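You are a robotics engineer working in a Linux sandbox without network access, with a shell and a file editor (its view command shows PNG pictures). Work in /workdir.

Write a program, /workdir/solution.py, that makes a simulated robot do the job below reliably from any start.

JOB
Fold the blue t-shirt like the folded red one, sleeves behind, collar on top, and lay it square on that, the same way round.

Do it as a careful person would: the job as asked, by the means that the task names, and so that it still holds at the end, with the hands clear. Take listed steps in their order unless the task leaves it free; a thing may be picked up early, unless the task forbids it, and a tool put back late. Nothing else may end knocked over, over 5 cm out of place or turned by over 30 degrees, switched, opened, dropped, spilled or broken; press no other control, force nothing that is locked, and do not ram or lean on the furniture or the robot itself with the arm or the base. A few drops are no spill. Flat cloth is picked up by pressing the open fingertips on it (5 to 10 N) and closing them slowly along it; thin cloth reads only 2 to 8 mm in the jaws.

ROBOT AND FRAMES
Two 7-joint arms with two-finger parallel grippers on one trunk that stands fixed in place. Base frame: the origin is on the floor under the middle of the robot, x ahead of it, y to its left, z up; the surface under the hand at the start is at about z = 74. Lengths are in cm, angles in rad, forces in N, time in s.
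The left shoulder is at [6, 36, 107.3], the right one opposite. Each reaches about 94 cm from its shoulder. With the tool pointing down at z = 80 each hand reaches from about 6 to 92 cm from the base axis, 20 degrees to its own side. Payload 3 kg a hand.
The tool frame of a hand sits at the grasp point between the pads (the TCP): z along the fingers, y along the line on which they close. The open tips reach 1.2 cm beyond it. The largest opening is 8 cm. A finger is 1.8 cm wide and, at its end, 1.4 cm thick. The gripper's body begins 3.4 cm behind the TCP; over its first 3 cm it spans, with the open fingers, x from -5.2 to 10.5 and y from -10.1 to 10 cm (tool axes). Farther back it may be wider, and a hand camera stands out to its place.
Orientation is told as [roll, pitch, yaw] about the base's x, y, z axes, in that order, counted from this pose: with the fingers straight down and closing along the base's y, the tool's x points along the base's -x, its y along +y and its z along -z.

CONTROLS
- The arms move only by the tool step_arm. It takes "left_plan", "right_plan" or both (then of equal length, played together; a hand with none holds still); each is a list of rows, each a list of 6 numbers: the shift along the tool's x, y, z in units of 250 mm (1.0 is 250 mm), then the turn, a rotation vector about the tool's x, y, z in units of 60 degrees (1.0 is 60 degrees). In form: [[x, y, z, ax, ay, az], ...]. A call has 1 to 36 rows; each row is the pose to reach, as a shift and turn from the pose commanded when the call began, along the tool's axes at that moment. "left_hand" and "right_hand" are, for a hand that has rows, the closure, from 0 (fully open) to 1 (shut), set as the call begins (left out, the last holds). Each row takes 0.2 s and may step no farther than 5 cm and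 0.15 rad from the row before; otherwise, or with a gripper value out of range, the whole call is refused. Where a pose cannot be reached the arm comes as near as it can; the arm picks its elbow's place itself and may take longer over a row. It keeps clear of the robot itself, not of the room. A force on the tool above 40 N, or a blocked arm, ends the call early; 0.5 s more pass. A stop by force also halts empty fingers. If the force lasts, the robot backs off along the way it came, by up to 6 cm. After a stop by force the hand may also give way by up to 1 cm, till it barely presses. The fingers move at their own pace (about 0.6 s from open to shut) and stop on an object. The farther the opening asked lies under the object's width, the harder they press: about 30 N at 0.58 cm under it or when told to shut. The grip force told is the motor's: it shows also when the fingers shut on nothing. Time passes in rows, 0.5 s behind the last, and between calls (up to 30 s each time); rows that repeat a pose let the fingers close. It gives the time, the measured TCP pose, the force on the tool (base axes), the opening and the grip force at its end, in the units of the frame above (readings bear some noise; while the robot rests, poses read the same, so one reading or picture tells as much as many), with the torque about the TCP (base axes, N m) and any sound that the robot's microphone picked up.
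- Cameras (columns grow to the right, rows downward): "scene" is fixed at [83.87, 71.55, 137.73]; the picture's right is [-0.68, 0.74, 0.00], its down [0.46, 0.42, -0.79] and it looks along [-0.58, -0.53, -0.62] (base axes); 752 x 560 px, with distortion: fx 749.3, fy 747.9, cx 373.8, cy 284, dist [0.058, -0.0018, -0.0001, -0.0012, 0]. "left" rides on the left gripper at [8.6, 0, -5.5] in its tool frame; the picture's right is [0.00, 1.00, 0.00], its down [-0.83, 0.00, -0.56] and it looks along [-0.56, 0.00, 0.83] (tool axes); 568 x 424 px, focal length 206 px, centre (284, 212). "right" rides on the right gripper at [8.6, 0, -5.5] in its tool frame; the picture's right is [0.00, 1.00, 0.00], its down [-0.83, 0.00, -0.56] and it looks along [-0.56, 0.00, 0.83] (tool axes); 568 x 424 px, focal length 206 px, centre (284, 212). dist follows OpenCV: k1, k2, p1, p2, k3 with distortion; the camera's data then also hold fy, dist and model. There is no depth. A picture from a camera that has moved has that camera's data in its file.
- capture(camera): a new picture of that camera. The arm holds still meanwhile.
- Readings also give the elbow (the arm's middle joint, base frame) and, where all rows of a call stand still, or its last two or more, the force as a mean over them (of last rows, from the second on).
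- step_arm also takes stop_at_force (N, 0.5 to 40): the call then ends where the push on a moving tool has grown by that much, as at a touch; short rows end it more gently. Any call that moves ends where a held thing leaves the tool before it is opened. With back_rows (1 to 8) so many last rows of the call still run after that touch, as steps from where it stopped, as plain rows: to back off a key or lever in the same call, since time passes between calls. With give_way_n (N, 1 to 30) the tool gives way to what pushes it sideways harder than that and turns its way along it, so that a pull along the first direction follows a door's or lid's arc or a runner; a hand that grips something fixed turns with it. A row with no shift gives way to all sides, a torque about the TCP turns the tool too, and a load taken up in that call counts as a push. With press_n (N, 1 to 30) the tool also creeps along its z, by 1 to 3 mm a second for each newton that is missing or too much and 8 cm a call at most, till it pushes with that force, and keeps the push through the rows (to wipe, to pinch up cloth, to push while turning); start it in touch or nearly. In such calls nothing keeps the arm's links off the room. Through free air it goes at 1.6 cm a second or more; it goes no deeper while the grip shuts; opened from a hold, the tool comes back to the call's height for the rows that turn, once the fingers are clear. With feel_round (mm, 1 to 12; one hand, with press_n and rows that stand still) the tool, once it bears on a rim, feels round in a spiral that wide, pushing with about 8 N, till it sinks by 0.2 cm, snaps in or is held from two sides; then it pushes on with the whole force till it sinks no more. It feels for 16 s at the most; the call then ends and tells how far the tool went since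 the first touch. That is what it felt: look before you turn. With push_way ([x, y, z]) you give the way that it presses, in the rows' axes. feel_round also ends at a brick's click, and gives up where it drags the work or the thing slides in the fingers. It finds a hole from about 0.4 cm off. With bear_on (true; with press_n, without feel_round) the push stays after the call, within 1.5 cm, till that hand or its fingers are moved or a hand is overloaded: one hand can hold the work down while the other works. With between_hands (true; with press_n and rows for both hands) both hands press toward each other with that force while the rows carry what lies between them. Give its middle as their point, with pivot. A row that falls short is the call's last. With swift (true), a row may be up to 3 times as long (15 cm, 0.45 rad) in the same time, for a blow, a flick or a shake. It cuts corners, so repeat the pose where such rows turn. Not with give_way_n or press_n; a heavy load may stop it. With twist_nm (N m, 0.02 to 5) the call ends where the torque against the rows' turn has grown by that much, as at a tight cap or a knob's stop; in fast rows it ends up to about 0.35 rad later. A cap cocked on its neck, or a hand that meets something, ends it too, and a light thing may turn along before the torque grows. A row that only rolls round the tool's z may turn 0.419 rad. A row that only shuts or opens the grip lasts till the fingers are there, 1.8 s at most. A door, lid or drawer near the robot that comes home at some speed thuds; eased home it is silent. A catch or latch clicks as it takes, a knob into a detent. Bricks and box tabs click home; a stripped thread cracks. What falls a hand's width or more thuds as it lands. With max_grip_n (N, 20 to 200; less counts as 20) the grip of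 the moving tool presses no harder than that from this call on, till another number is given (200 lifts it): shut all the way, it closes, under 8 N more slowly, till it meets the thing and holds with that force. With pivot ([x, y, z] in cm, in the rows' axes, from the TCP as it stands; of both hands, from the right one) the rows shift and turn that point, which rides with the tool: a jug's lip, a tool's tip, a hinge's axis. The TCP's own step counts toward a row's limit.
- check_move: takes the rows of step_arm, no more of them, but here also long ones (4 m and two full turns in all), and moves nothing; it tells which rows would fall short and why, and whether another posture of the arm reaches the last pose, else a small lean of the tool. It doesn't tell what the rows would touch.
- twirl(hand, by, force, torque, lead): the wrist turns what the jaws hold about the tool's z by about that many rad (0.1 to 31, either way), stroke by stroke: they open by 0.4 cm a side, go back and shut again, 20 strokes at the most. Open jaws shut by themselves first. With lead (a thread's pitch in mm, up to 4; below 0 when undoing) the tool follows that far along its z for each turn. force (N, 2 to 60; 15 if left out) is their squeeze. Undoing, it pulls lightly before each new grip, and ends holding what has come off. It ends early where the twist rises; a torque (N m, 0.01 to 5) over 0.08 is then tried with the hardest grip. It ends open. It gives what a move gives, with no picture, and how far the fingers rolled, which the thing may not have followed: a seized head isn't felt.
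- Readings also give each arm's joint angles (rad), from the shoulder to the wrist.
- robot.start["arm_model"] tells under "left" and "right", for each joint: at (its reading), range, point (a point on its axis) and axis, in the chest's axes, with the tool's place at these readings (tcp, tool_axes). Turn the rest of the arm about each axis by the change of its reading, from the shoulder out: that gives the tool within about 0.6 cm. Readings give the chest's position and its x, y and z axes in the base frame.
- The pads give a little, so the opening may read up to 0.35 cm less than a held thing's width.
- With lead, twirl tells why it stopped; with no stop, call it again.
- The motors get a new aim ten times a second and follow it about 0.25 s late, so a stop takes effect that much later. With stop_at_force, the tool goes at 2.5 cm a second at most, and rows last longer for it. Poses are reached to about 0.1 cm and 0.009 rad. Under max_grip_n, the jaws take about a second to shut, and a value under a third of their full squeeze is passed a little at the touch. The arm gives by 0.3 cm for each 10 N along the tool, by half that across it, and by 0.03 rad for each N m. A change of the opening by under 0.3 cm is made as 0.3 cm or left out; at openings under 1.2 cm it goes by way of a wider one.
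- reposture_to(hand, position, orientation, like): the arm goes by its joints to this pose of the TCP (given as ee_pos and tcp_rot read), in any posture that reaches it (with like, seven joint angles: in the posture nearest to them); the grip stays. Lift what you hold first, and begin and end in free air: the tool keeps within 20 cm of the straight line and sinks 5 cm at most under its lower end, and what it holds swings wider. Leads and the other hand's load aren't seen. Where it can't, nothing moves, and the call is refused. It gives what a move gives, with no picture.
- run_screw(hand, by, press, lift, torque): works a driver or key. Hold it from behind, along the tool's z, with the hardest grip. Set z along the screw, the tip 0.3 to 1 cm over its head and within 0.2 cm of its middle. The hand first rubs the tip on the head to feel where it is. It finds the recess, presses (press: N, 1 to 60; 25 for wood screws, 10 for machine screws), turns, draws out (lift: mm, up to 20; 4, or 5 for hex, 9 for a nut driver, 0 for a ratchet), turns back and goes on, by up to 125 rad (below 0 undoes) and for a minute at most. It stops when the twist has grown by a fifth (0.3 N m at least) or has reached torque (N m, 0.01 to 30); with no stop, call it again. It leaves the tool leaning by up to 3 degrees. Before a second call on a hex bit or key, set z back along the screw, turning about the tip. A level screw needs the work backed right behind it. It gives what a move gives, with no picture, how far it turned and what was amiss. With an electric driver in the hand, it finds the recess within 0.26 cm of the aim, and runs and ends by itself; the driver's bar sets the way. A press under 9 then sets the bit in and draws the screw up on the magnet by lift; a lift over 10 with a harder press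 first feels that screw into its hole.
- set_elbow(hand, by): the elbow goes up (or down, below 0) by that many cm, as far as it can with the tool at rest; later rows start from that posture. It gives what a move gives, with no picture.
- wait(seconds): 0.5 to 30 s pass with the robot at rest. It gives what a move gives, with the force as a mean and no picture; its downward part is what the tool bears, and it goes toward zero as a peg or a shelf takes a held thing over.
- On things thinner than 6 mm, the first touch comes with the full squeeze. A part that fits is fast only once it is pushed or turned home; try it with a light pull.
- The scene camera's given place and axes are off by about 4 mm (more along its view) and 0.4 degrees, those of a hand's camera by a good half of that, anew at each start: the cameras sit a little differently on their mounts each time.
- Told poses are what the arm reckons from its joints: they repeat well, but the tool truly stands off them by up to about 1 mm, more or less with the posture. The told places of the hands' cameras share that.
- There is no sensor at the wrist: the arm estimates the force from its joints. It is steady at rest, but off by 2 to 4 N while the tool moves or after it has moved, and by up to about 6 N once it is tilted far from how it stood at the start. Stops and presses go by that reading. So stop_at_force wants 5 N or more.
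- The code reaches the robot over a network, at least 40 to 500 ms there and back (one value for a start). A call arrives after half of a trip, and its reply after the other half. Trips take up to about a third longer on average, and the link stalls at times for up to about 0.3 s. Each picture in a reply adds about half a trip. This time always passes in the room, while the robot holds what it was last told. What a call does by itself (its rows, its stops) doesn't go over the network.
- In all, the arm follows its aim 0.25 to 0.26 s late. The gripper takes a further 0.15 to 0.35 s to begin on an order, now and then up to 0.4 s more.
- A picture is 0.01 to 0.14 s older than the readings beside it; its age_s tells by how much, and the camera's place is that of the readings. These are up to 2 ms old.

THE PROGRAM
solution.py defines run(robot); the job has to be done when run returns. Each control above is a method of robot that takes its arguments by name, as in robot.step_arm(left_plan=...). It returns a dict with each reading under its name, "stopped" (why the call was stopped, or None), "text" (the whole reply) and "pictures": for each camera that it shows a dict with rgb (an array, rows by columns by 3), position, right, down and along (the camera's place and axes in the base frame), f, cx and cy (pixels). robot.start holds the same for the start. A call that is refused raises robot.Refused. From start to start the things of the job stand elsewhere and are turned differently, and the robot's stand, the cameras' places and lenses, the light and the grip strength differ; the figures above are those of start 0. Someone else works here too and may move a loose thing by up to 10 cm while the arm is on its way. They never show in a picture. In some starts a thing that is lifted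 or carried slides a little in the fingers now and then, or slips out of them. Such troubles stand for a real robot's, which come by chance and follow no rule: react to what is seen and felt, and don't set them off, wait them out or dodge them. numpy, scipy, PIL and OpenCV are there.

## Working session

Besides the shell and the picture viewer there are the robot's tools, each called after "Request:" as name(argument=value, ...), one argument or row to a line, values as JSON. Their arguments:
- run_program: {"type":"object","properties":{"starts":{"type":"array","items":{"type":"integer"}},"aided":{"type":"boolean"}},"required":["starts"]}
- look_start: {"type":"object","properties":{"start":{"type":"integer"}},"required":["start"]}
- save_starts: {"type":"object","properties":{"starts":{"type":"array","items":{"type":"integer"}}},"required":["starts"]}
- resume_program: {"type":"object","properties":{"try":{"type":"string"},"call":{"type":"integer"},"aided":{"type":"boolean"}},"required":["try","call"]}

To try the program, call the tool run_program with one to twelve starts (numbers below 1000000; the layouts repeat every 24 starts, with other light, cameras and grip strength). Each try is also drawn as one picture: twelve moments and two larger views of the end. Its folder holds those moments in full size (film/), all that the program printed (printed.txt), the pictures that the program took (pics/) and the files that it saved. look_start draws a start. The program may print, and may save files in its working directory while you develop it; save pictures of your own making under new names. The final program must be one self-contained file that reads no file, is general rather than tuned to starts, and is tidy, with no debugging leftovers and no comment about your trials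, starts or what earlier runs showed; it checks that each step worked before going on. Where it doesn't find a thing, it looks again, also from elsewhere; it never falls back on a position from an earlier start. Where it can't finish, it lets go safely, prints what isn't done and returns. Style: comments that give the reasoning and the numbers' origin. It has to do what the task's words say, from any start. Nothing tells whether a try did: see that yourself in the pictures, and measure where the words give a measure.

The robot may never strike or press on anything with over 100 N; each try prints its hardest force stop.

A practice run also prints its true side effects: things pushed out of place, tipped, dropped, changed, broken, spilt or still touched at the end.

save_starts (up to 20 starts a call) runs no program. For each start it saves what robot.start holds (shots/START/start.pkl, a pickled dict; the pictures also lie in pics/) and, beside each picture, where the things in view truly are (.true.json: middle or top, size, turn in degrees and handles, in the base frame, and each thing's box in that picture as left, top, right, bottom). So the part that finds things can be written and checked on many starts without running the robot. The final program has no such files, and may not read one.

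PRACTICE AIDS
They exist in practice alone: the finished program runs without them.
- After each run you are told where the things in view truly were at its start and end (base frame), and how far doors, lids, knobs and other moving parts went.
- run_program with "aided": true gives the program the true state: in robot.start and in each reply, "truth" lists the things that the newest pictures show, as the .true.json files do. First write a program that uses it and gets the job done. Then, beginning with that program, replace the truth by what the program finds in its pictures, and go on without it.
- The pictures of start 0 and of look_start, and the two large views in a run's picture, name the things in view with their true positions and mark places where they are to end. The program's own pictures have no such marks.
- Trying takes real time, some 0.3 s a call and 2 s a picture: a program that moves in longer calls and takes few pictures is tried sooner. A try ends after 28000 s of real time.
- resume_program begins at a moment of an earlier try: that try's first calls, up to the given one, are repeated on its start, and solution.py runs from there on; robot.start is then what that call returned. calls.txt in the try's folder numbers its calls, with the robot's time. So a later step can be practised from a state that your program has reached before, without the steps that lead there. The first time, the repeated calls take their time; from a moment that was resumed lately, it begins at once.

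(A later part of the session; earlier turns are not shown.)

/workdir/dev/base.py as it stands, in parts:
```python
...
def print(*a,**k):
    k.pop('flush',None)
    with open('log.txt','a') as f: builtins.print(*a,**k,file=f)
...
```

View /tmp/a.png

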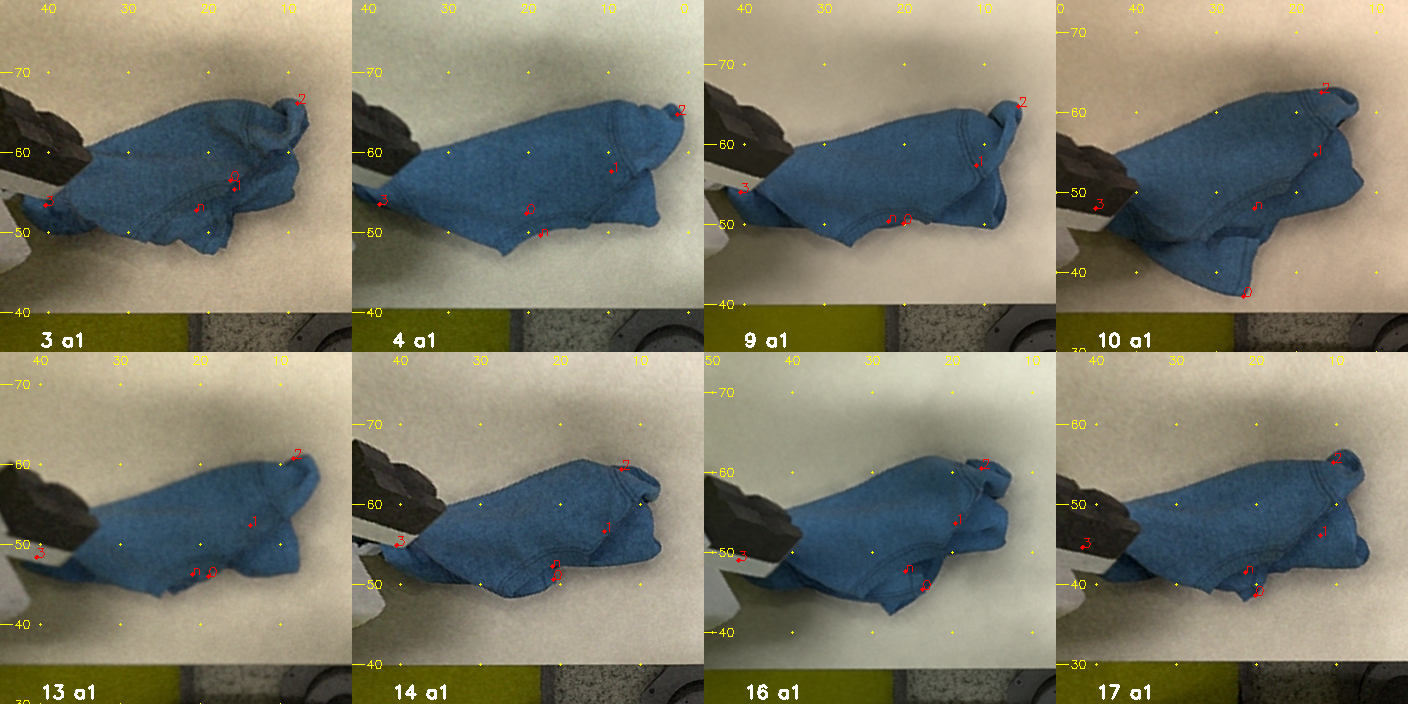

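```bash
cd /workdir; cat > dev/arms.py <<'E'
import numpy as np, cv2
from scipy.spatial.transform import Rotation
HANDS = ("left", "right")
SIDE = {"left": 1.0, "right": -1.0}
OTHER = {"left": "right", "right": "left"}
SHOULDER = {"left": np.array([6.0, 36.0, 107.3]), "right": np.array([6.0, -36.0, 107.3])}
TABLE = 74.0
DOWN = np.diag([-1.0, 1.0, -1.0])
CAMERA = np.array([8.6, 0.0, -5.5])
BODY = np.array([[x, y, -3.4] for x, y in ((3, 10.1), (3, -10.1), (-3, 10.1), (-3, -10.1),
                                           (10.5, 2), (10.5, -2), (-5.2, 3), (-5.2, -3))])
rad = np.radians
norm = np.linalg.norm

def unit(v):
    v = np.asarray(v, float)
    return v / max(norm(v), 1e-9)

def heading(v):
    return float(np.arctan2(v[1], v[0]))

def way(angle):
    return np.array([np.cos(angle), np.sin(angle)])

def across(v):
    return np.array([-v[1], v[0]])

def wrap(angle, near=0.0, period=2 * np.pi):
    return (angle - near + period / 2) % period - period / 2 + near

def pose(xy, z, yaw, lean=(0.0, 0.0)):
    return np.array([xy[0], xy[1], z, yaw, lean[0], lean[1]], float)

def axes(p):
    return (Rotation.from_rotvec([p[5], -p[4], 0]) * Rotation.from_rotvec([0, 0, p[3]])).as_matrix() @ DOWN

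def outward(hand, xy):
    return unit(np.asarray(xy[:2]) - SHOULDER[hand][:2])

def reaches(hand, p, limit=70.3):
    z = axes(p)[:, 2]
    flange = p[:3] - 20.7 * z - SHOULDER[hand]
    along = flange @ z
    return np.hypot(norm(flange - along * z) - 8.8, along) < limit

def within_reach(hand, p):
    q = p.copy()
    while not reaches(hand, q) and norm(q[4:]) < rad(72):
        q[4:] += rad(1) * outward(hand, p)
    return q

def lowest(p):
    return p[2] + (BODY @ axes(p).T)[:, 2].min()

class Stopped(Exception):
    pass

class Arms:
    def __init__(self, robot):
        self.robot, self.last = robot, robot.start
        if "left_ee_pos" not in self.last: self.last = robot.wait(seconds=.5)
        self.at = {h: pose((0, 0), 0, 0) for h in HANDS}
        self.read_poses(HANDS)

    def read_poses(self, hands):
        for h in hands:
            R = Rotation.from_euler("xyz", self.last[h + "_tcp_rot"]).as_matrix()
            f = -R[:, 2]
            lean = np.arccos(np.clip(-f[2], -1, 1)) * unit(f[:2])
            flat = Rotation.from_rotvec([lean[1], -lean[0], 0]).as_matrix().T @ R
            self.at[h] = np.array([*self.last[h + "_ee_pos"], wrap(heading(flat[:, 0]), self.at[h][3]), *lean])

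    def width(self, hand):
        return self.last[hand + "_width"]

    def go(self, speed=22.0, opening=None, rest=0, **named):
        ways = {h: np.atleast_2d(named.pop(h)) for h in HANDS if h in named}
        swift = speed > 24.0
        step, turn = speed * 0.2, (0.36 if swift else 0.14)
        rows = {h: [self.at[h]] for h in ways}
        for k in range(max(len(w) for w in ways.values())):
            ends = {h: (rows[h][-1], within_reach(h, w[min(k, len(w) - 1)])) for h, w in ways.items()}
            n = max(max(norm(b[:3] - a[:3]) / step, 1.03 * norm(b[3:] - a[3:]) / turn) for a, b in ends.values())
            n = max(1, int(np.ceil(n - 1e-6)))
            while True:
                leg = {h: [a] + [within_reach(h, a + (b - a) * i / n) for i in range(1, n + 1)] for h, (a, b) in ends.items()}
                if all(Rotation.from_matrix(axes(p).T @ axes(q)).magnitude() < turn + 0.005
                       for l in leg.values() for p, q in zip(l, l[1:])) or n > 60:
                    break
                n += 1
            for h in ways:
                rows[h] += leg[h][1:]
        rows = {h: r[1:] + [r[-1]] * rest for h, r in rows.items()}
        if swift:
            named["swift"] = True
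        for h, w in (opening or {}).items():
            named[h + "_hand"] = 1.0 - w / 8.0
        for i in range(0, len(next(iter(rows.values()))), 36):
            plans = {}
            for h, r in rows.items():
                R = axes(self.at[h])
                plans[h + "_plan"] = [[*map(float, R.T @ (p[:3] - self.at[h][:3]) / 25.0),
                                       *map(float, Rotation.from_matrix(R.T @ axes(p)).as_rotvec() / rad(60))]
                                      for p in r[i:i + 36]]
            self.last = self.robot.step_arm(**plans, **named)
            for h, r in rows.items():
                self.at[h] = r[i:i + 36][-1].copy()
            miss = max(norm(self.at[h][:3] - self.last[h + "_ee_pos"]) for h in rows)
            why = self.last["stopped"]
            if why or miss > 1.0 or "press_n" in named:
                want = {h: self.at[h].round(1) for h in rows}
                self.read_poses(rows)
                if why and "as was asked" in why:
                    return True
                if why or ("press_n" not in named and miss > 2.0):
                    raise Stopped((why or "the arm fell short") + str(want))
        return False

    def moved(self, hand, dx=0.0, dy=0.0, dz=0.0):
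        return self.at[hand] + [dx, dy, dz, 0, 0, 0]
E
cat > dev/devtools.py <<'E'
import json,os,re,builtins,pickle,time,numpy as np
def startno(): return int(re.search(r'start(\d+)',os.getcwd()).group(1))
def layout(): return json.load(open('/workdir/dev/layouts.json'))[startno()%24]
def log(*a):
    with open('log.txt','a') as f: builtins.print(*[np.round(x,1).tolist() if isinstance(x,np.ndarray) else (round(float(x),2) if isinstance(x,(float,np.floating)) else x) for x in a],file=f)
def info(A,tag):
    l=A.last
    log(tag,'t=%.1f'%l['clock'],*['%s p%s f%s w%.2f e%s'%(h[0].upper(),np.round(l[h+'_ee_pos'],1).tolist(),l[h+'_ft_force'],l[h+'_width'],np.round(l[h+'_elbow']).astype(int).tolist()) for h in('left','right')])
def blue(r):
    for t in (r.get('truth') or []):
        if t['name'].startswith('blue'): return t
def snap(robot,c,name):
    r=robot.capture(camera=c); p=r['pictures'][c]
    pickle.dump(dict(p,truth=r.get('truth')),open(f'{name}.pkl','wb'))
    return blue(r)
def heapframe(t):
    c=np.array(t['centre'][:2]); d=np.array(t['own_corners'][2])-t['own_corners'][3]; a=np.arctan2(d[1],d[0])-np.arctan2(12.7,-5.2)
    R=np.array([[np.cos(a),-np.sin(a)],[np.sin(a),np.cos(a)]])
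    return (lambda x,y: c+R@[x,y]),a
E
cat > dev/exp.py <<'E'
from arms import *
from devtools import *
def view(hand,c,dist=50,yaw=None):
    yaw=heading(outward(hand,c)) if yaw is None else yaw
    for lean in range(-18,50,2):
        p=pose(c,TABLE,yaw,rad(lean)*way(yaw)); a=rad(lean+18)
        eye=np.array([*(np.asarray(c)-dist*np.sin(a)*way(yaw)),TABLE+dist*np.cos(a)])
        p[:3]=eye-axes(p)@CAMERA
        if reaches(hand,p,69): break
    return p
def park(h,e=40): return pose((42,SIDE[h]*36),106,0)
def grasp(hand,xy,closing,near=None,lean=0):
    az=heading(outward(hand,xy))
    yaw=wrap(heading(closing)-np.pi/2,az if near is None else near,np.pi)
    s=np.sign(way(yaw)@outward(hand,xy))
    for t in range(lean,46):
        p=pose(xy,TABLE+1.9,yaw,s*rad(t)*way(yaw))
        if reaches(hand,p) or lowest(p)<TABLE+.8: break
    return p
def up(p,dz): return p+[0,0,dz,0,0,0]
def pinch(A,w=4.4,dz=0,**t):
    A.go(**{h:up(p,10) for h,p in t.items()},speed=45,opening={h:w for h in t})
    A.go(**{h:up(p,dz) for h,p in t.items()})
    A.go(**{h:A.at[h] for h in t},rest=3,press_n=6); info(A,'down')
    A.go(**{h:A.at[h] for h in t},opening={h:0 for h in t}); info(A,'closed')
def spread(A,e,yc,hang,yaws,final_lean=0):
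    d=norm(A.at['left'][:2]-A.at['right'][:2])-1
    def both(X,Z,lean=0): return {h:pose((X,yc+SIDE[h]*d/2),Z,yaws[h],(rad(lean),0)) for h in HANDS}
    def path(pts): 
        w=[both(*k) for k in pts]; return {h:[k[h] for k in w] for h in HANDS}
    x0=max(e+12,50); top=TABLE+hang+6
    w=both(x0,top)
    A.go(**{h:[up(A.at[h],12),w[h]] for h in HANDS}); info(A,'up')
    A.go(left=A.moved('left',dy=7),right=A.moved('right',dy=-7),stop_at_force=5)
    d=A.at['left'][1]-A.at['right'][1]-1.5; info(A,'stretched'); log('span',d)
    far=min(e+hang+5,86)
    A.go(**path([(far,top-3),(far-.25*hang,TABLE+.72*hang),(e+.5*hang,TABLE+.42*hang),(e+10,TABLE+8,final_lean/2),(e+4,TABLE+3.3,final_lean)]),speed=70); info(A,'laid')
def let_go(A,back,w=4):
    # back: hand -> xy vector
    A.go(**{h:[A.at[h],A.at[h],A.moved(h,*(.5*b)),A.moved(h,*b),A.moved(h,*(1.3*b),3),A.moved(h,*(1.3*b),7),A.moved(h,*(1.3*b),11)] for h,b in back.items()},opening={h:w for h in back})
def pile_edge(L):
    a=rad(L['yaw']); return L['pile'][1]+11.5*abs(np.sin(a))+9.5*abs(np.cos(a))+1
def unfold(A,robot,v):
    L=layout(); e=L['edge']; yc=max(pile_edge(L)+27,8)
    H,a=heapframe(blue(robot.start))
    g=grasp('right',H(0,-10),way(a+np.pi/2))
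    A.go(left=pose((45,40),112,0),right=up(g,22),speed=45)
    pinch(A,dz=.8,right=g)
    x=e+14; y1=min(yc+24,L['wall']-16); y0=y1-50; yaw=rad(60)
    A.go(left=[pose((45,40),112,0),pose((45,40),112,0)],right=[up(A.at['right'],14),pose((x,y1-38),122,yaw)]); 
    A.go(left=pose((e+42,40),116,0),speed=45)
    A.go(right=pose((x,y1),121,yaw),rest=1); info(A,'hang')
    A.go(right=[pose((x,y1-4),114,yaw),pose((x,y1-20),98,yaw),pose((x,y1-36),86,yaw),pose((x,y0),82,yaw)],speed=20)
    A.go(left=view('left',(x,y1-12),40,rad(-30)),speed=45)
    t=snap(robot,'left','a1')
    q=np.array(t['own_corners'][2][:2]); q=q+2*unit(A.at['right'][:2]-q)
    pinch(A,dz=.5,left=grasp('left',q,(0,1)))
    spread(A,e,min(yc,L['wall']-34),32,dict(left=rad(-30),right=rad(50)))
    let_go(A,{h:np.array([-1.,0]) for h in HANDS})
    A.go(left=view('left',(e+20,yc),48,0),right=park('right'),speed=45,opening=dict(left=8,right=8))
    t=snap(robot,'left','a2')
    C=np.array(t['own_corners'])[:2,:2]; C=C[np.argsort(-C[:,1])]
    u=unit(C[0]-C[1]); n=across(u)  # n points to the robot
    g={}
    for h,c in zip(HANDS,C):
        inward=-SIDE[h]*u
        closing=[inward,unit(inward+n)][v%2]
        g[h]=grasp(h,c+[1.3*inward+1.3*n,1.2*unit(inward+n)][v%2],closing)
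    pinch(A,w=4,**g)
    spread(A,e,yc,42,dict(left=A.at['left'][3],right=A.at['right'][3]),20)
    let_go(A,{h:np.array([-2.,SIDE[h]*1.]) for h in HANDS})
    A.go(left=view('left',(e+22,yc),48,0),right=park('right'),speed=45,opening=dict(left=8,right=8))
    t=snap(robot,'left','a3'); log(t); info(A,'flat')
    return t
def shirt_frame(t):
    C=np.array(t['own_corners'])[:,:2]; neck=np.array(t['neck'][:2]); hem=C[:2].mean(0); top=C[2:].mean(0)
    u=unit(top-hem); o=(top+10*u+neck+1*u)/2
    return lambda s,v:o-s*u+v*across(u), u
def flip(A,g,ends,peak,lean,near=None):
    ways={}
    for h in g:
        a=A.at[h]; d=ends[h]-a[:2]; r=norm(d)/2; z1=TABLE+3.0
        b=pose(ends[h],z1,a[3],a[4:]-rad(lean)*unit(d)); b=within_reach(h,b); b[2]+=max(0,TABLE+1.2-lowest(b))
        ways[h]=[]
        for k in range(1,7):
            f=(1-np.cos(np.pi*k/6))/2*.5+.5*k/6; p=a+(b-a)*f; p[2]+=peak*r*np.sin(np.pi*k/6); ways[h].append(p)
    A.go(**ways,speed=20,rest=1); info(A,'folded')
def side_folds(A,robot,t,v):
    P,u=shirt_frame(t); l=across(u); F=9.0
    for sgn,name in ((-1,'r'),(1,'l')):
        sl=(14.2,20.3); hm=(40.5,14.2)
        cuff=sgn*l*.86-u*.5
        es=P(sl[0],sgn*(2*F-sl[1])); eh=P(hm[0],sgn*(2*F-hm[1]))
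        far='left' if sgn>0 else 'right'; near=OTHER[far]
        if v>=2:
            g={far:grasp(far,P(sl[0],sgn*sl[1]),l),near:grasp(near,P(hm[0],sgn*hm[1]),unit(u-sgn*l),lean=20)}
            pinch(A,w=4,**g); flip(A,g,{far:es,near:eh},.75,10)
            let_go(A,{h:-sgn*l*1.5 for h in g})
        else:
            h=far
            A.go(**{OTHER[h]:park(OTHER[h])},speed=45)
            g={h:grasp(h,P(sl[0],sgn*sl[1]),l)}
            pinch(A,w=4,**g); flip(A,g,{h:es},.75,20); let_go(A,{h:-sgn*l*1.5})
            A.go(**{h:view(h,P(30,sgn*8),36)},speed=45,opening={h:8}); t=snap(robot,h,'b1'+name)
            C=np.array(t['own_corners'])[:2]; c=C[np.argmax(sgn*C[:,1])]; vv=(c[:2]-P(0,0))@l*sgn; log('corner at',vv,c)
            if vv>8:
                g={h:grasp(h,c[:2]+1.5*u-sgn*l*1.2,unit(u-sgn*l))}
                pinch(A,w=4,**g); flip(A,g,{h:eh},.75,10); let_go(A,{h:-sgn*l*1.5})
        A.go(left=view('left',P(22,0),44,0),right=park('right'),speed=45,opening=dict(left=8,right=8))
        t=snap(robot,'left','b2'+name); log(t)
E
cat > solution.py <<'E'
import sys; sys.path.insert(0,'/workdir/dev')
from exp import *
def run(robot):
    A=Arms(robot); v=startno()%4
    try:
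        t=unfold(A,robot,v)
        side_folds(A,robot,t,v)
    except Stopped as e:
        log('STOP',e); info(A,'at stop')
E
cat > dev/fake.py <<'E'
# A kinematic stand-in that only checks the rows' limits and logs the path.
import numpy as np,pickle,json,sys,os
from scipy.spatial.transform import Rotation as Rot
DOWN=np.diag([-1.,1,-1])
class Fake:
    class Refused(Exception): pass
    def __init__(s,n,truths):
        s.start=pickle.load(open(f'/workdir/shots/{n}/start.pkl','rb')); s.start['truth']=json.load(open(f'/workdir/shots/{n}/pics/000_left.true.json'))['things']
        s.st={k:v for k,v in s.start.items()}; s.truths=truths
    def step_arm(s,**k):
        n=0
        for h in('left','right'):
            if h+'_plan' in k:
                rows=np.array(k[h+'_plan']); n=len(rows); assert 1<=n<=36
                m=3 if k.get('swift') else 1; prev=np.zeros(6)
                for r in rows:
                    assert np.linalg.norm(r[:3]-prev[:3])*25<=5*m+1e-6
                    assert (Rot.from_rotvec(prev[3:]*np.pi/3).inv()*Rot.from_rotvec(r[3:]*np.pi/3)).magnitude()<=.15*m+1e-6
                    prev=r
                if 'stop_at_force' in k: prev=prev*.2
                R=Rot.from_euler('xyz',s.st[h+'_tcp_rot']).as_matrix()@DOWN
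                s.st[h+'_ee_pos']=(np.array(s.st[h+'_ee_pos'])+R@prev[:3]*25).tolist()
                s.st[h+'_tcp_rot']=Rot.from_matrix(R@Rot.from_rotvec(prev[3:]*np.pi/3).as_matrix()@DOWN).as_euler('xyz').tolist()
            if h+'_hand' in k: s.st[h+'_width']=max(.4,8*(1-k[h+'_hand']))
        s.st['clock']+=.2*n+.7; s.st['stopped']='as was asked' if 'stop_at_force' in k else None
        return dict(s.st)
    def capture(s,camera):
        return dict(s.st,truth=[dict(s.truths.pop(0) if len(s.truths)>1 else s.truths[0],name='blue')])
E
mkdir -p /tmp/f/start3 && cd /tmp/f/start3 && rm -f log.txt && python3 - <<'E'
import sys; sys.path[:0]=['/workdir','/workdir/dev']
import solution,fake
T=[dict(own_corners=[[0,0,0]]*2+[[60,30,74]]*2),dict(own_corners=[[70,25,74],[71,-5,74]]*2),dict(own_corners=[[42,25,74],[42,-6,74],[73,34,74],[73,-14,74]],neck=[82,10,74])]
solution.run(fake.Fake(3,T)); print(open('log.txt').read()[:5000].replace(' f[0.0, 0.0, 0.0]','').replace('0000000000',''))
E
```

```text
down t=5.2 L p[45.0, 40.0, 112.0] w7.99 e[12, 35, 139] R p[67.8, -8.1, 76.7] w4.40 e[10, -35, 140]
closed t=6.1 L p[45.0, 40.0, 112.0] w7.99 e[12, 35, 139] R p[67.8, -8.1, 76.7] w0.40 e[10, -35, 140]
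hang t=13.6 L p[82.0, 40.0, 116.0] w7.99 e[12, 35, 139] R p[54.0, 32.0, 121.0] w0.40 e[10, -35, 140]
down t=23.5 L p[59.8, 28.0, 76.4] w4.40 e[12, 35, 139] R p[54.0, -18.0, 82.0] w0.40 e[10, -35, 140]
closed t=24.4 L p[59.8, 28.0, 76.4] w0.40 e[12, 35, 139] R p[54.0, -18.0, 82.0] w0.40 e[10, -35, 140]
up t=26.9 L p[52.0, 30.7, 112.0] w0.40 e[12, 35, 139] R p[52.0, -14.7, 112.0] w0.40 e[10, -35, 140]
stretched t=28.0 L p[52.0, 32.1, 112.0] w0.40 e[12, 35, 139] R p[52.0, -16.1, 112.0] w0.40 e[10, -35, 140]
span 46.67
laid t=30.3 L p[44.0, 31.3, 77.3] w0.40 e[12, 35, 139] R p[44.0, -15.3, 77.3] w0.40 e[10, -35, 140]
down t=38.8 L p[69.2, 24.1, 75.9] w4.00 e[12, 35, 139] R p[70.1, -4.2, 75.9] w4.00 e[10, -35, 140]
closed t=39.7 L p[69.2, 24.1, 75.9] w0.40 e[12, 35, 139] R p[70.1, -4.2, 75.9] w0.40 e[10, -35, 140]
up t=42.8 L p[52.0, 21.7, 122.0] w0.40 e[12, 35, 139] R p[52.0, -5.7, 122.0] w0.40 e[10, -35, 140]
stretched t=43.9 L p[52.0, 23.1, 122.0] w0.40 e[12, 35, 139] R p[52.0, -7.1, 122.0] w0.40 e[10, -35, 140]
span 28.62
laid t=46.6 L p[44.0, 22.3, 77.3] w0.40 e[12, 35, 139] R p[44.0, -6.3, 77.3] w0.40 e[10, -35, 140]
{'own_corners': [[42, 25, 74], [42, -6, 74], [73, 34, 74], [73, -14, 74]], 'neck': [82, 10, 74], 'name': 'blue'}
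flat t=50.4 L p[65.7, 8.0, 114.5] w8.00 e[12, 35, 139] R p[42.0, -36.0, 106.0] w8.00 e[10, -35, 140]
down t=54.9 L p[42.7, -4.8, 75.9] w4.00 e[12, 35, 139] R p[69.1, -10.4, 75.9] w4.00 e[10, -35, 140]
closed t=55.8 L p[42.7, -4.8, 75.9] w0.40 e[12, 35, 139] R p[69.1, -10.4, 75.9] w0.40 e[10, -35, 140]
folded t=59.1 L p[42.6, 5.6, 77.2] w0.40 e[12, 35, 139] R p[68.8, 12.2, 77.0] w0.40 e[10, -35, 140]
{'own_corners': [[42, 25, 74], [42, -6, 74], [73, 34, 74], [73, -14, 74]], 'neck': [82, 10, 74], 'name': 'blue'}
down t=68.2 L p[68.5, 30.2, 75.9] w4.00 e[12, 35, 139] R p[42.3, 23.6, 75.9] w4.00 e[10, -35, 140]
closed t=69.1 L p[68.5, 30.2, 75.9] w0.40 e[12, 35, 139] R p[42.3, 23.6, 75.9] w0.40 e[10, -35, 140]
folded t=72.4 L p[68.8, 7.6, 77.0] w0.40 e[12, 35, 139] R p[42.4, 13.2, 77.2] w0.40 e[10, -35, 140]
{'own_corners': [[42, 25, 74], [42, -6, 74], [73, 34, 74], [73, -14, 74]], 'neck': [82, 10, 74], 'name': 'blue'}
```

```bash
cd /workdir; python3 - <<'E'
s=open('dev/exp.py').read()
a=s.index("    x=e+14; y1=min"); b=s.index("    t=snap(robot,'left','a1')")
s=s[:a]+'''    S=SHOULDER['right'][:2]; pa=rad(L['yaw'])
    az=max([rad(36)]+[heading(q-S)+10/norm(q-S) for q in [np.array(L['pile'][:2])+k*11.5*way(pa)+9.5*across(way(pa)) for k in(-1,1)]])
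    Q=lambda r,z:pose(S+r*way(az),z,az+rad(30))
    A.go(right=[up(A.at['right'],16),Q(74,122)],rest=1); info(A,'hang')
    A.go(right=[Q(84,121),Q(80,114),Q(64,98),Q(48,87),Q(37,85)],speed=20)
    A.go(left=view('left',S+70*way(az),40),speed=45)
'''+s[b:]
s=s.replace("A.go(left=pose((45,40),112,0),right=up(g,22),speed=45)","A.go(left=pose((40,max(38,yc+12)),110,0),right=up(g,22),speed=45)")
s=s.replace("grasp('left',q,(0,1))","grasp('left',q,way(az))").replace("L['wall']-34","L['wall']-38")
open('dev/exp.py','w').write(s)
E
cd /tmp/f/start3 && rm -f log.txt && python3 - <<'E'
import sys; sys.path[:0]=['/workdir','/workdir/dev']
import solution,fake
T=[dict(own_corners=[[0,0,0]]*2+[[70,10,74]]*2),dict(own_corners=[[70,25,74],[71,-5,74]]*2),dict(own_corners=[[42,25,74],[42,-6,74],[73,34,74],[73,-14,74]],neck=[82,10,74])]
solution.run(fake.Fake(3,T)); print(open('log.txt').read()[:900])
E
```

```text
down t=5.2 L p[40.0, 38.0, 110.0] f[0.0, 0.0, 0.0] w7.99 e[12, 35, 139] R p[67.8, -8.1, 76.7] f[0.0, 0.0, 0.0] w4.40 e[10, -35, 140]
closed t=6.1 L p[40.0, 38.0, 110.0] f[0.0, 0.0, 0.0] w7.99 e[12, 35, 139] R p[67.8, -8.1, 76.7] f[0.0, 0.0, 0.0] w0.40 e[10, -35, 140]
hang t=9.4 L p[40.0, 38.0, 110.0] f[0.0, 0.0, 0.0] w7.99 e[12, 35, 139] R p[65.9, 7.5, 122.0] f[0.0, 0.0, 0.0] w0.40 e[10, -35, 140]
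down t=20.1 L p[68.4, 8.8, 76.4] f[0.0, 0.0, 0.0] w4.40 e[12, 35, 139] R p[35.9, -14.3, 85.0] f[0.0, 0.0, 0.0] w0.40 e[10, -35, 140]
closed t=21.0 L p[68.4, 8.8, 76.4] f[0.0, 0.0, 0.0] w0.40 e[12, 35, 139] R p[35.9, -14.3, 85.0] f[0.0, 0.0, 0.0] w0.40 e[10, -35, 140]
up t=23.9 L p[52.0, 27.4, 112.0] f[0.0, 0.0, 0.0] w0.40 e[12, 35, 139] R p[52.0, -11.4, 112.0] f[0.0, 0.0, 0.0] w0.40 e[10, -35, 140]
stretched t=25.0 L p[52.0, 28.8, 112.0] f[0.0, 0.0, 0.0] w0.40 e[12, 35, 139] R p[52.0, -12.8, 11
```

Request:
run_program(
  starts=[0,1,2,3,8,9,6,15,16,13,18,23],
  aided=true,
)

```text
start 0: the program ran to its end; ended at 41 s after 15 calls; force stops 0; side effects: wash tee is still touched; picture: runs/008_start0/film.png
truly, at the start (base frame, cm): blue t-shirt middle [57.7, 33.6, 76.8], its own corners (two of the hem, then the upper outer ends) [[53.0, 31.4, 74.2], [56.1, 36.7, 74.2], [52.7, 39.4, 75.0], [57.9, 26.7, 74.1]], the middle of its top edge [63.9, 34.5, 75.5], 20% lying open; folded red t-shirt middle [63.0, -2.3, 77.1], turned -63.0 degrees; folded cream t-shirt middle [63.7, -1.9, 75.0], turned -65.0 degrees
truly, at the end (base frame, cm): blue t-shirt middle [49.9, 12.3, 90.1], its own corners (two of the hem, then the upper outer ends) [[55.4, 8.6, 85.5], [50.0, 4.8, 74.2], [51.7, 23.7, 75.1], [50.5, 12.6, 106.7]], the middle of its top edge [54.5, 10.5, 90.4], 15% lying open; folded red t-shirt middle [63.0, -2.3, 77.1], turned -63.0 degrees; folded cream t-shirt middle [63.7, -1.9, 75.0], turned -65.0 degrees

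start 1: the program ran to its end; ended at 60 s after 27 calls; force stops 0; side effects: none; picture: runs/008_start1/film.png
truly, at the start (base frame, cm): blue t-shirt middle [60.5, 14.6, 76.8], its own corners (two of the hem, then the upper outer ends) [[57.2, 10.6, 74.2], [57.8, 16.8, 74.2], [53.6, 17.8, 75.0], [63.6, 8.4, 74.1]], the middle of its top edge [65.8, 17.9, 75.5], 20% lying open; folded red t-shirt middle [63.4, -27.6, 77.1], turned -103.0 degrees; folded cream t-shirt middle [64.3, -27.7, 75.0], turned -105.0 degrees
truly, at the end (base frame, cm): blue t-shirt middle [51.3, 14.2, 74.4], its own corners (two of the hem, then the upper outer ends) [[34.4, -1.3, 77.7], [35.8, 26.2, 74.6], [60.3, 38.6, 74.1], [63.5, -8.6, 74.7]], the middle of its top edge [70.8, 15.6, 74.2], 89% lying open; folded red t-shirt middle [63.4, -27.6, 77.1], turned -103.0 degrees; folded cream t-shirt middle [64.3, -27.7, 75.0], turned -105.0 degrees

start 2: the program ran to its end; ended at 68 s after 28 calls; force stops 0; side effects: none; picture: runs/008_start2/film.png
truly, at the start (base frame, cm): blue t-shirt middle [61.5, 13.4, 76.8], its own corners (two of the hem, then the upper outer ends) [[56.7, 11.5, 74.2], [60.1, 16.6, 74.2], [56.8, 19.5, 75.0], [61.3, 6.5, 74.1]], the middle of its top edge [67.7, 13.9, 75.5], 20% lying open; folded red t-shirt middle [65.1, -17.5, 77.1], turned -119.0 degrees; folded cream t-shirt middle [66.0, -17.2, 75.0], turned -122.0 degrees
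truly, at the end (base frame, cm): blue t-shirt middle [51.4, 25.1, 74.4], its own corners (two of the hem, then the upper outer ends) [[35.8, 10.7, 76.2], [34.5, 39.6, 76.9], [61.9, 48.6, 74.1], [62.8, 2.4, 74.8]], the middle of its top edge [71.1, 25.3, 74.2], 87% lying open; folded red t-shirt middle [65.1, -17.5, 77.1], turned -119.0 degrees; folded cream t-shirt middle [66.0, -17.2, 75.0], turned -122.0 degrees

start 3: the program ran to its end; ended at 85 s after 36 calls; force stops 0; side effects: none; picture: runs/008_start3/film.png
truly, at the start (base frame, cm): blue t-shirt middle [63.0, 0.7, 76.8], its own corners (two of the hem, then the upper outer ends) [[60.0, -3.5, 74.2], [60.0, 2.7, 74.2], [55.8, 3.4, 75.0], [66.5, -5.2, 74.1]], the middle of its top edge [67.9, 4.5, 75.5], 21% lying open; folded red t-shirt middle [58.6, -35.4, 77.1], turned -109.0 degrees; folded cream t-shirt middle [59.5, -35.1, 75.0], turned -112.0 degrees
truly, at the end (base frame, cm): blue t-shirt middle [61.2, 11.2, 74.6], its own corners (two of the hem, then the upper outer ends) [[46.2, 8.5, 75.5], [45.2, 21.7, 75.6], [71.2, 31.9, 74.6], [71.4, 8.9, 76.4]], the middle of its top edge [80.9, 8.2, 74.2], 64% lying open; folded red t-shirt middle [58.6, -35.4, 77.1], turned -109.0 degrees; folded cream t-shirt middle [59.5, -35.1, 75.0], turned -112.0 degrees

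start 8: the program ran to its end; ended at 139 s after 63 calls; force stops 0; side effects: none; picture: runs/008_start8/film.png
truly, at the start (base frame, cm): blue t-shirt middle [68.9, 18.3, 76.8], its own corners (two of the hem, then the upper outer ends) [[65.6, 14.3, 74.2], [66.2, 20.5, 74.2], [62.0, 21.5, 75.0], [72.0, 12.1, 74.1]], the middle of its top edge [74.2, 21.7, 75.5], 20% lying open; folded red t-shirt middle [63.1, -24.1, 77.1], turned -75.0 degrees; folded cream t-shirt middle [64.1, -22.9, 75.0], turned -77.0 degrees
truly, at the end (base frame, cm): blue t-shirt middle [61.4, 18.0, 74.6], its own corners (two of the hem, then the upper outer ends) [[55.3, 2.6, 75.5], [43.0, 24.0, 74.6], [69.5, 33.8, 76.5], [72.3, 22.8, 75.7]], the middle of its top edge [80.2, 19.9, 74.3], 61% lying open; folded red t-shirt middle [63.1, -24.1, 77.1], turned -75.0 degrees; folded cream t-shirt middle [64.1, -22.9, 75.0], turned -77.0 degrees; small power bank middle [53.8, -63.0, 75.1], turned -85.0 degrees

start 9: the program ran to its end; ended at 135 s after 63 calls; force stops 0; side effects: none; picture: runs/008_start9/film.png
truly, at the start (base frame, cm): blue t-shirt middle [65.0, 3.7, 76.8], its own corners (two of the hem, then the upper outer ends) [[60.1, 2.1, 74.2], [63.8, 7.0, 74.2], [60.8, 10.1, 75.0], [64.3, -3.2, 74.1]], the middle of its top edge [71.2, 3.7, 75.5], 20% lying open; folded red t-shirt middle [68.3, -34.3, 77.1], turned -64.0 degrees; folded cream t-shirt middle [69.0, -33.8, 75.0], turned -66.0 degrees
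truly, at the end (base frame, cm): blue t-shirt middle [57.5, 6.9, 75.0], its own corners (two of the hem, then the upper outer ends) [[36.9, 0.3, 75.9], [40.3, 13.1, 74.7], [67.7, 1.1, 76.1], [64.8, 7.3, 76.1]], the middle of its top edge [77.0, 5.1, 74.2], 45% lying open; folded red t-shirt middle [68.3, -34.3, 77.1], turned -64.0 degrees; folded cream t-shirt middle [69.0, -33.8, 75.0], turned -66.0 degrees

start 6: the program ran to its end; ended at 66 s after 28 calls; force stops 0; side effects: none; picture: runs/008_start6/film.png
truly, at the start (base frame, cm): blue t-shirt middle [60.2, 5.6, 76.8], its own corners (two of the hem, then the upper outer ends) [[56.9, 1.7, 74.2], [57.5, 7.8, 74.2], [53.3, 8.9, 75.0], [63.2, -0.6, 74.1]], the middle of its top edge [65.5, 8.9, 75.5], 20% lying open; folded red t-shirt middle [59.9, -25.6, 77.1], turned -91.0 degrees; folded cream t-shirt middle [60.9, -25.4, 75.0], turned -94.0 degrees
truly, at the end (base frame, cm): blue t-shirt middle [50.9, 13.5, 74.9], its own corners (two of the hem, then the upper outer ends) [[34.2, -2.4, 77.1], [41.2, 23.1, 75.4], [62.8, 24.6, 76.4], [63.3, -3.1, 74.6]], the middle of its top edge [69.5, 15.7, 74.3], 67% lying open; folded red t-shirt middle [59.9, -25.6, 77.1], turned -91.0 degrees; folded cream t-shirt middle [60.9, -25.4, 75.0], turned -94.0 degrees

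start 15: the program ran to its end; ended at 73 s after 28 calls; force stops 0; side effects: none; picture: runs/008_start15/film.png
truly, at the start (base frame, cm): blue t-shirt middle [66.2, 9.2, 76.8], its own corners (two of the hem, then the upper outer ends) [[64.1, 4.5, 74.2], [63.0, 10.6, 74.2], [58.7, 10.4, 75.0], [70.9, 4.1, 74.1]], the middle of its top edge [70.4, 13.9, 75.5], 20% lying open; folded red t-shirt middle [55.9, -23.1, 77.1], turned -64.0 degrees; folded cream t-shirt middle [56.6, -22.6, 75.0], turned -66.0 degrees
truly, at the end (base frame, cm): blue t-shirt middle [57.8, 19.2, 74.4], its own corners (two of the hem, then the upper outer ends) [[38.9, 4.6, 77.0], [38.1, 33.9, 76.1], [70.7, 40.0, 75.5], [68.5, -4.0, 74.8]], the middle of its top edge [77.6, 19.5, 74.2], 89% lying open; folded red t-shirt middle [55.9, -23.1, 77.1], turned -64.0 degrees; folded cream t-shirt middle [56.6, -22.6, 75.0], turned -66.0 degrees

start 16: the program ran to its end; ended at 137 s after 63 calls; force stops 0; side effects: none; picture: runs/008_start16/film.png
truly, at the start (base frame, cm): blue t-shirt middle [56.6, 3.8, 76.8], its own corners (two of the hem, then the upper outer ends) [[52.4, 0.8, 74.2], [54.5, 6.6, 74.2], [50.7, 8.6, 75.0], [58.0, -3.0, 74.1]], the middle of its top edge [62.6, 5.7, 75.5], 20% lying open; folded red t-shirt middle [61.4, -25.4, 77.1], turned -91.0 degrees; folded cream t-shirt middle [62.4, -25.2, 75.0], turned -93.0 degrees
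truly, at the end (base frame, cm): blue t-shirt middle [51.9, 14.6, 74.9], its own corners (two of the hem, then the upper outer ends) [[32.9, 9.1, 74.8], [37.5, 20.2, 77.2], [61.9, 28.7, 76.3], [61.6, 16.5, 76.2]], the middle of its top edge [71.3, 12.1, 74.2], 55% lying open; folded red t-shirt middle [61.4, -25.4, 77.1], turned -91.0 degrees; folded cream t-shirt middle [62.4, -25.2, 75.0], turned -93.0 degrees

start 13: the program ran to its end; ended at 147 s after 63 calls; force stops 0; side effects: none; picture: runs/008_start13/film.png
truly, at the start (base frame, cm): blue t-shirt middle [68.0, 6.3, 76.8], its own corners (two of the hem, then the upper outer ends) [[64.7, 2.4, 74.2], [65.3, 8.5, 74.2], [61.1, 9.5, 75.0], [71.0, 0.1, 74.1]], the middle of its top edge [73.3, 9.6, 75.5], 20% lying open; folded red t-shirt middle [57.7, -33.5, 77.1], turned -59.0 degrees; folded cream t-shirt middle [58.3, -33.0, 75.0], turned -62.0 degrees
truly, at the end (base frame, cm): blue t-shirt middle [51.3, 8.5, 75.0], its own corners (two of the hem, then the upper outer ends) [[36.7, -0.6, 75.8], [35.7, 10.0, 75.9], [55.5, 25.7, 75.5], [57.9, 3.4, 77.5]], the middle of its top edge [69.9, 12.4, 74.2], 54% lying open; folded red t-shirt middle [57.7, -33.5, 77.1], turned -59.0 degrees; folded cream t-shirt middle [58.3, -33.0, 75.0], turned -62.0 degrees

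start 18: the program ran to its end; ended at 62 s after 30 calls; force stops 0; side effects: none; picture: runs/008_start18/film.png
truly, at the start (base frame, cm): blue t-shirt middle [68.0, 3.1, 76.8], its own corners (two of the hem, then the upper outer ends) [[63.2, 1.2, 74.2], [66.6, 6.4, 74.2], [63.4, 9.3, 75.0], [67.8, -3.7, 74.1]], the middle of its top edge [74.2, 3.7, 75.5], 20% lying open; folded red t-shirt middle [71.6, -36.1, 77.1], turned -103.0 degrees; folded cream t-shirt middle [72.6, -36.1, 75.0], turned -106.0 degrees
truly, at the end (base frame, cm): blue t-shirt middle [61.8, 7.6, 74.5], its own corners (two of the hem, then the upper outer ends) [[46.3, -7.1, 75.9], [45.2, 23.4, 76.2], [75.0, 23.8, 76.5], [71.5, -16.2, 74.9]], the middle of its top edge [81.5, 7.5, 74.2], 86% lying open; folded red t-shirt middle [71.6, -36.1, 77.1], turned -103.0 degrees; folded cream t-shirt middle [72.6, -36.1, 75.0], turned -106.0 degrees

start 23: the program ran to its end; ended at 79 s after 34 calls; force stops 0; side effects: wash tee is still touched; picture: runs/008_start23/film.png
truly, at the start (base frame, cm): blue t-shirt middle [72.4, 11.4, 76.8], its own corners (two of the hem, then the upper outer ends) [[67.6, 9.7, 74.2], [71.1, 14.7, 74.2], [67.9, 17.7, 75.0], [72.0, 4.6, 74.1]], the middle of its top edge [78.6, 11.7, 75.5], 20% lying open; folded red t-shirt middle [78.7, -26.4, 77.1], turned -87.0 degrees; folded cream t-shirt middle [79.8, -25.8, 75.0], turned -89.0 degrees
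truly, at the end (base frame, cm): blue t-shirt middle [66.4, 13.6, 75.1], its own corners (two of the hem, then the upper outer ends) [[49.2, 3.5, 79.7], [50.3, 24.0, 75.7], [76.3, 35.2, 74.4], [77.0, 8.2, 80.4]], the middle of its top edge [86.2, 11.9, 74.2], 68% lying open; folded cream t-shirt middle [79.8, -25.8, 75.0], turned -89.0 degrees; folded red t-shirt middle [78.7, -26.4, 77.1], turned -87.0 degrees
```

```bash
cd /workdir; python3 dev/sheet.py 008 a1,a2,a3,b1r,b2r,b1l,b2l "cols=7,S=4.6,half=28,only=[0,1,8,9,13,16]"; python3 dev/sheet.py 008 a1,a2,a3,b2r,b2l "cols=5,S=4.6,half=28,only=[2,3,6,15,18,23],out='/tmp/b.png'"; grep -H -A1 'STOP' runs/008*/log.txt | cut -c10-420
```

```text
start0/log.txt:STOP stopped in row 2 (left hand): the held thing left the tool; the commanded pose is now the measured one{'left': array([ 50. ,  64.4, 112. ,  -0.5,   0. ,   0. ]), 'right': array([ 50. ,  14.4, 112. ,   0.9,   0. ,   0. ])}
start0/log.txt-at stop t=40.3 L p[49.8, 63.4, 112.0] f[1.4, -1.4, 0.2] w0.00 e[10, 38, 140] R p[50.0, 15.5, 111.9] f[1.3, 0.2, -0.6] w0.39 e[21, -23, 133]

start1/log.txt:STOP the arm fell short{'left': array([31.4, 27.2, 88.3, -0.8,  0.3,  0. ]), 'right': array([31.4, -2.7, 88.3,  0.8,  0.3,  0. ])}
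start1/log.txt-at stop t=60.3 L p[31.3, 27.4, 81.3] f[1.2, 0.7, -0.1] w4.02 e[11, 23, 137] R p[31.4, -2.9, 84.3] f[1.8, 0.7, -1.2] w4.04 e[13, -27, 138]

start15/log.txt:STOP the arm fell short{'left': array([ 63.5,  18.5, 114.1,   0. ,  -0.3,   0. ]), 'right': array([ 42., -36., 106.,   0.,   0.,   0.])}
start15/log.txt-at stop t=73.0 L p[42.3, 31.8, 93.9] f[-1.2, 0.6, 0.7] w7.97 e[14, 29, 138] R p[38.7, -13.4, 95.4] f[-1.1, 2.0, -0.6] w8.00 e[6, -40, 140]

start18/log.txt:STOP stopped in row 3 (left hand): the arm was blocked (upper arm on something outside); the commanded pose is now the measured one{'left': array([40.6, -2.9, 85.9, -0.9,  0.2, -0.3]), 'right': array([ 65.6, -13. ,  85.9,  -0.2,   0. ,   0. ])}
start18/log.txt-at stop t=62.0 L p[57.0, 4.2, 104.4] f[1.2, -1.4, 0.9] w4.00 e[33, 46, 122] R p[50.3, -27.6, 98.6] f[0.8, -0.9, 0.7] w4.00 e[11, -45, 138]

start2/log.txt:STOP the arm fell short{'left': array([ 58.5,  24.4, 114.1,   0. ,  -0.3,   0. ]), 'right': array([ 42., -36., 106.,   0.,   0.,   0.])}
start2/log.txt-at stop t=68.3 L p[38.1, 36.7, 94.7] f[-0.6, 0.6, -0.1] w7.96 e[11, 40, 139] R p[35.1, -6.7, 94.2] f[1.8, 0.3, -0.7] w8.00 e[7, -36, 140]

start23/log.txt:STOP stopped in row 11 (left hand): the arm was blocked (forearm on something outside); the commanded pose is now the measured one{'left': array([48. ,  6.1, 77.2, -0.7,  0.3, -0.4]), 'right': array([73.8, 14.2, 77. ,  0.1,  0.4,  0.1])}
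start23/log.txt-at stop t=79.0 L p[48.1, 4.4, 79.1] f[0.3, -2.6, -0.6] w0.35 e[34, 51, 116] R p[73.7, 10.5, 81.5] f[-1.6, -1.0, -0.4] w0.35 e[32, -18, 115]

start3/log.txt:STOP the arm fell short{'left': array([ 66. ,   8.8, 110.3,   0. ,  -0.3,   0. ]), 'right': array([ 42., -36., 106.,   0.,   0.,   0.])}
start3/log.txt-at stop t=85.0 L p[42.6, 6.9, 88.2] f[-0.9, 0.5, -1.5] w7.99 e[-9, 7, 114] R p[64.7, 5.9, 90.3] f[-0.5, 0.1, -0.6] w7.99 e[23, -14, 125]

start6/log.txt:STOP the arm fell short{'left': array([ 58.5,  12.1, 114.1,   0. ,  -0.3,   0. ]), 'right': array([ 42., -36., 106.,   0.,   0.,   0.])}
start6/log.txt-at stop t=66.1 L p[32.2, 25.8, 88.2] f[0.0, 0.4, 0.5] w8.01 e[8, 30, 139] R p[33.5, -9.0, 91.9] f[0.3, 0.6, -0.1] w7.96 e[11, -40, 139]
```

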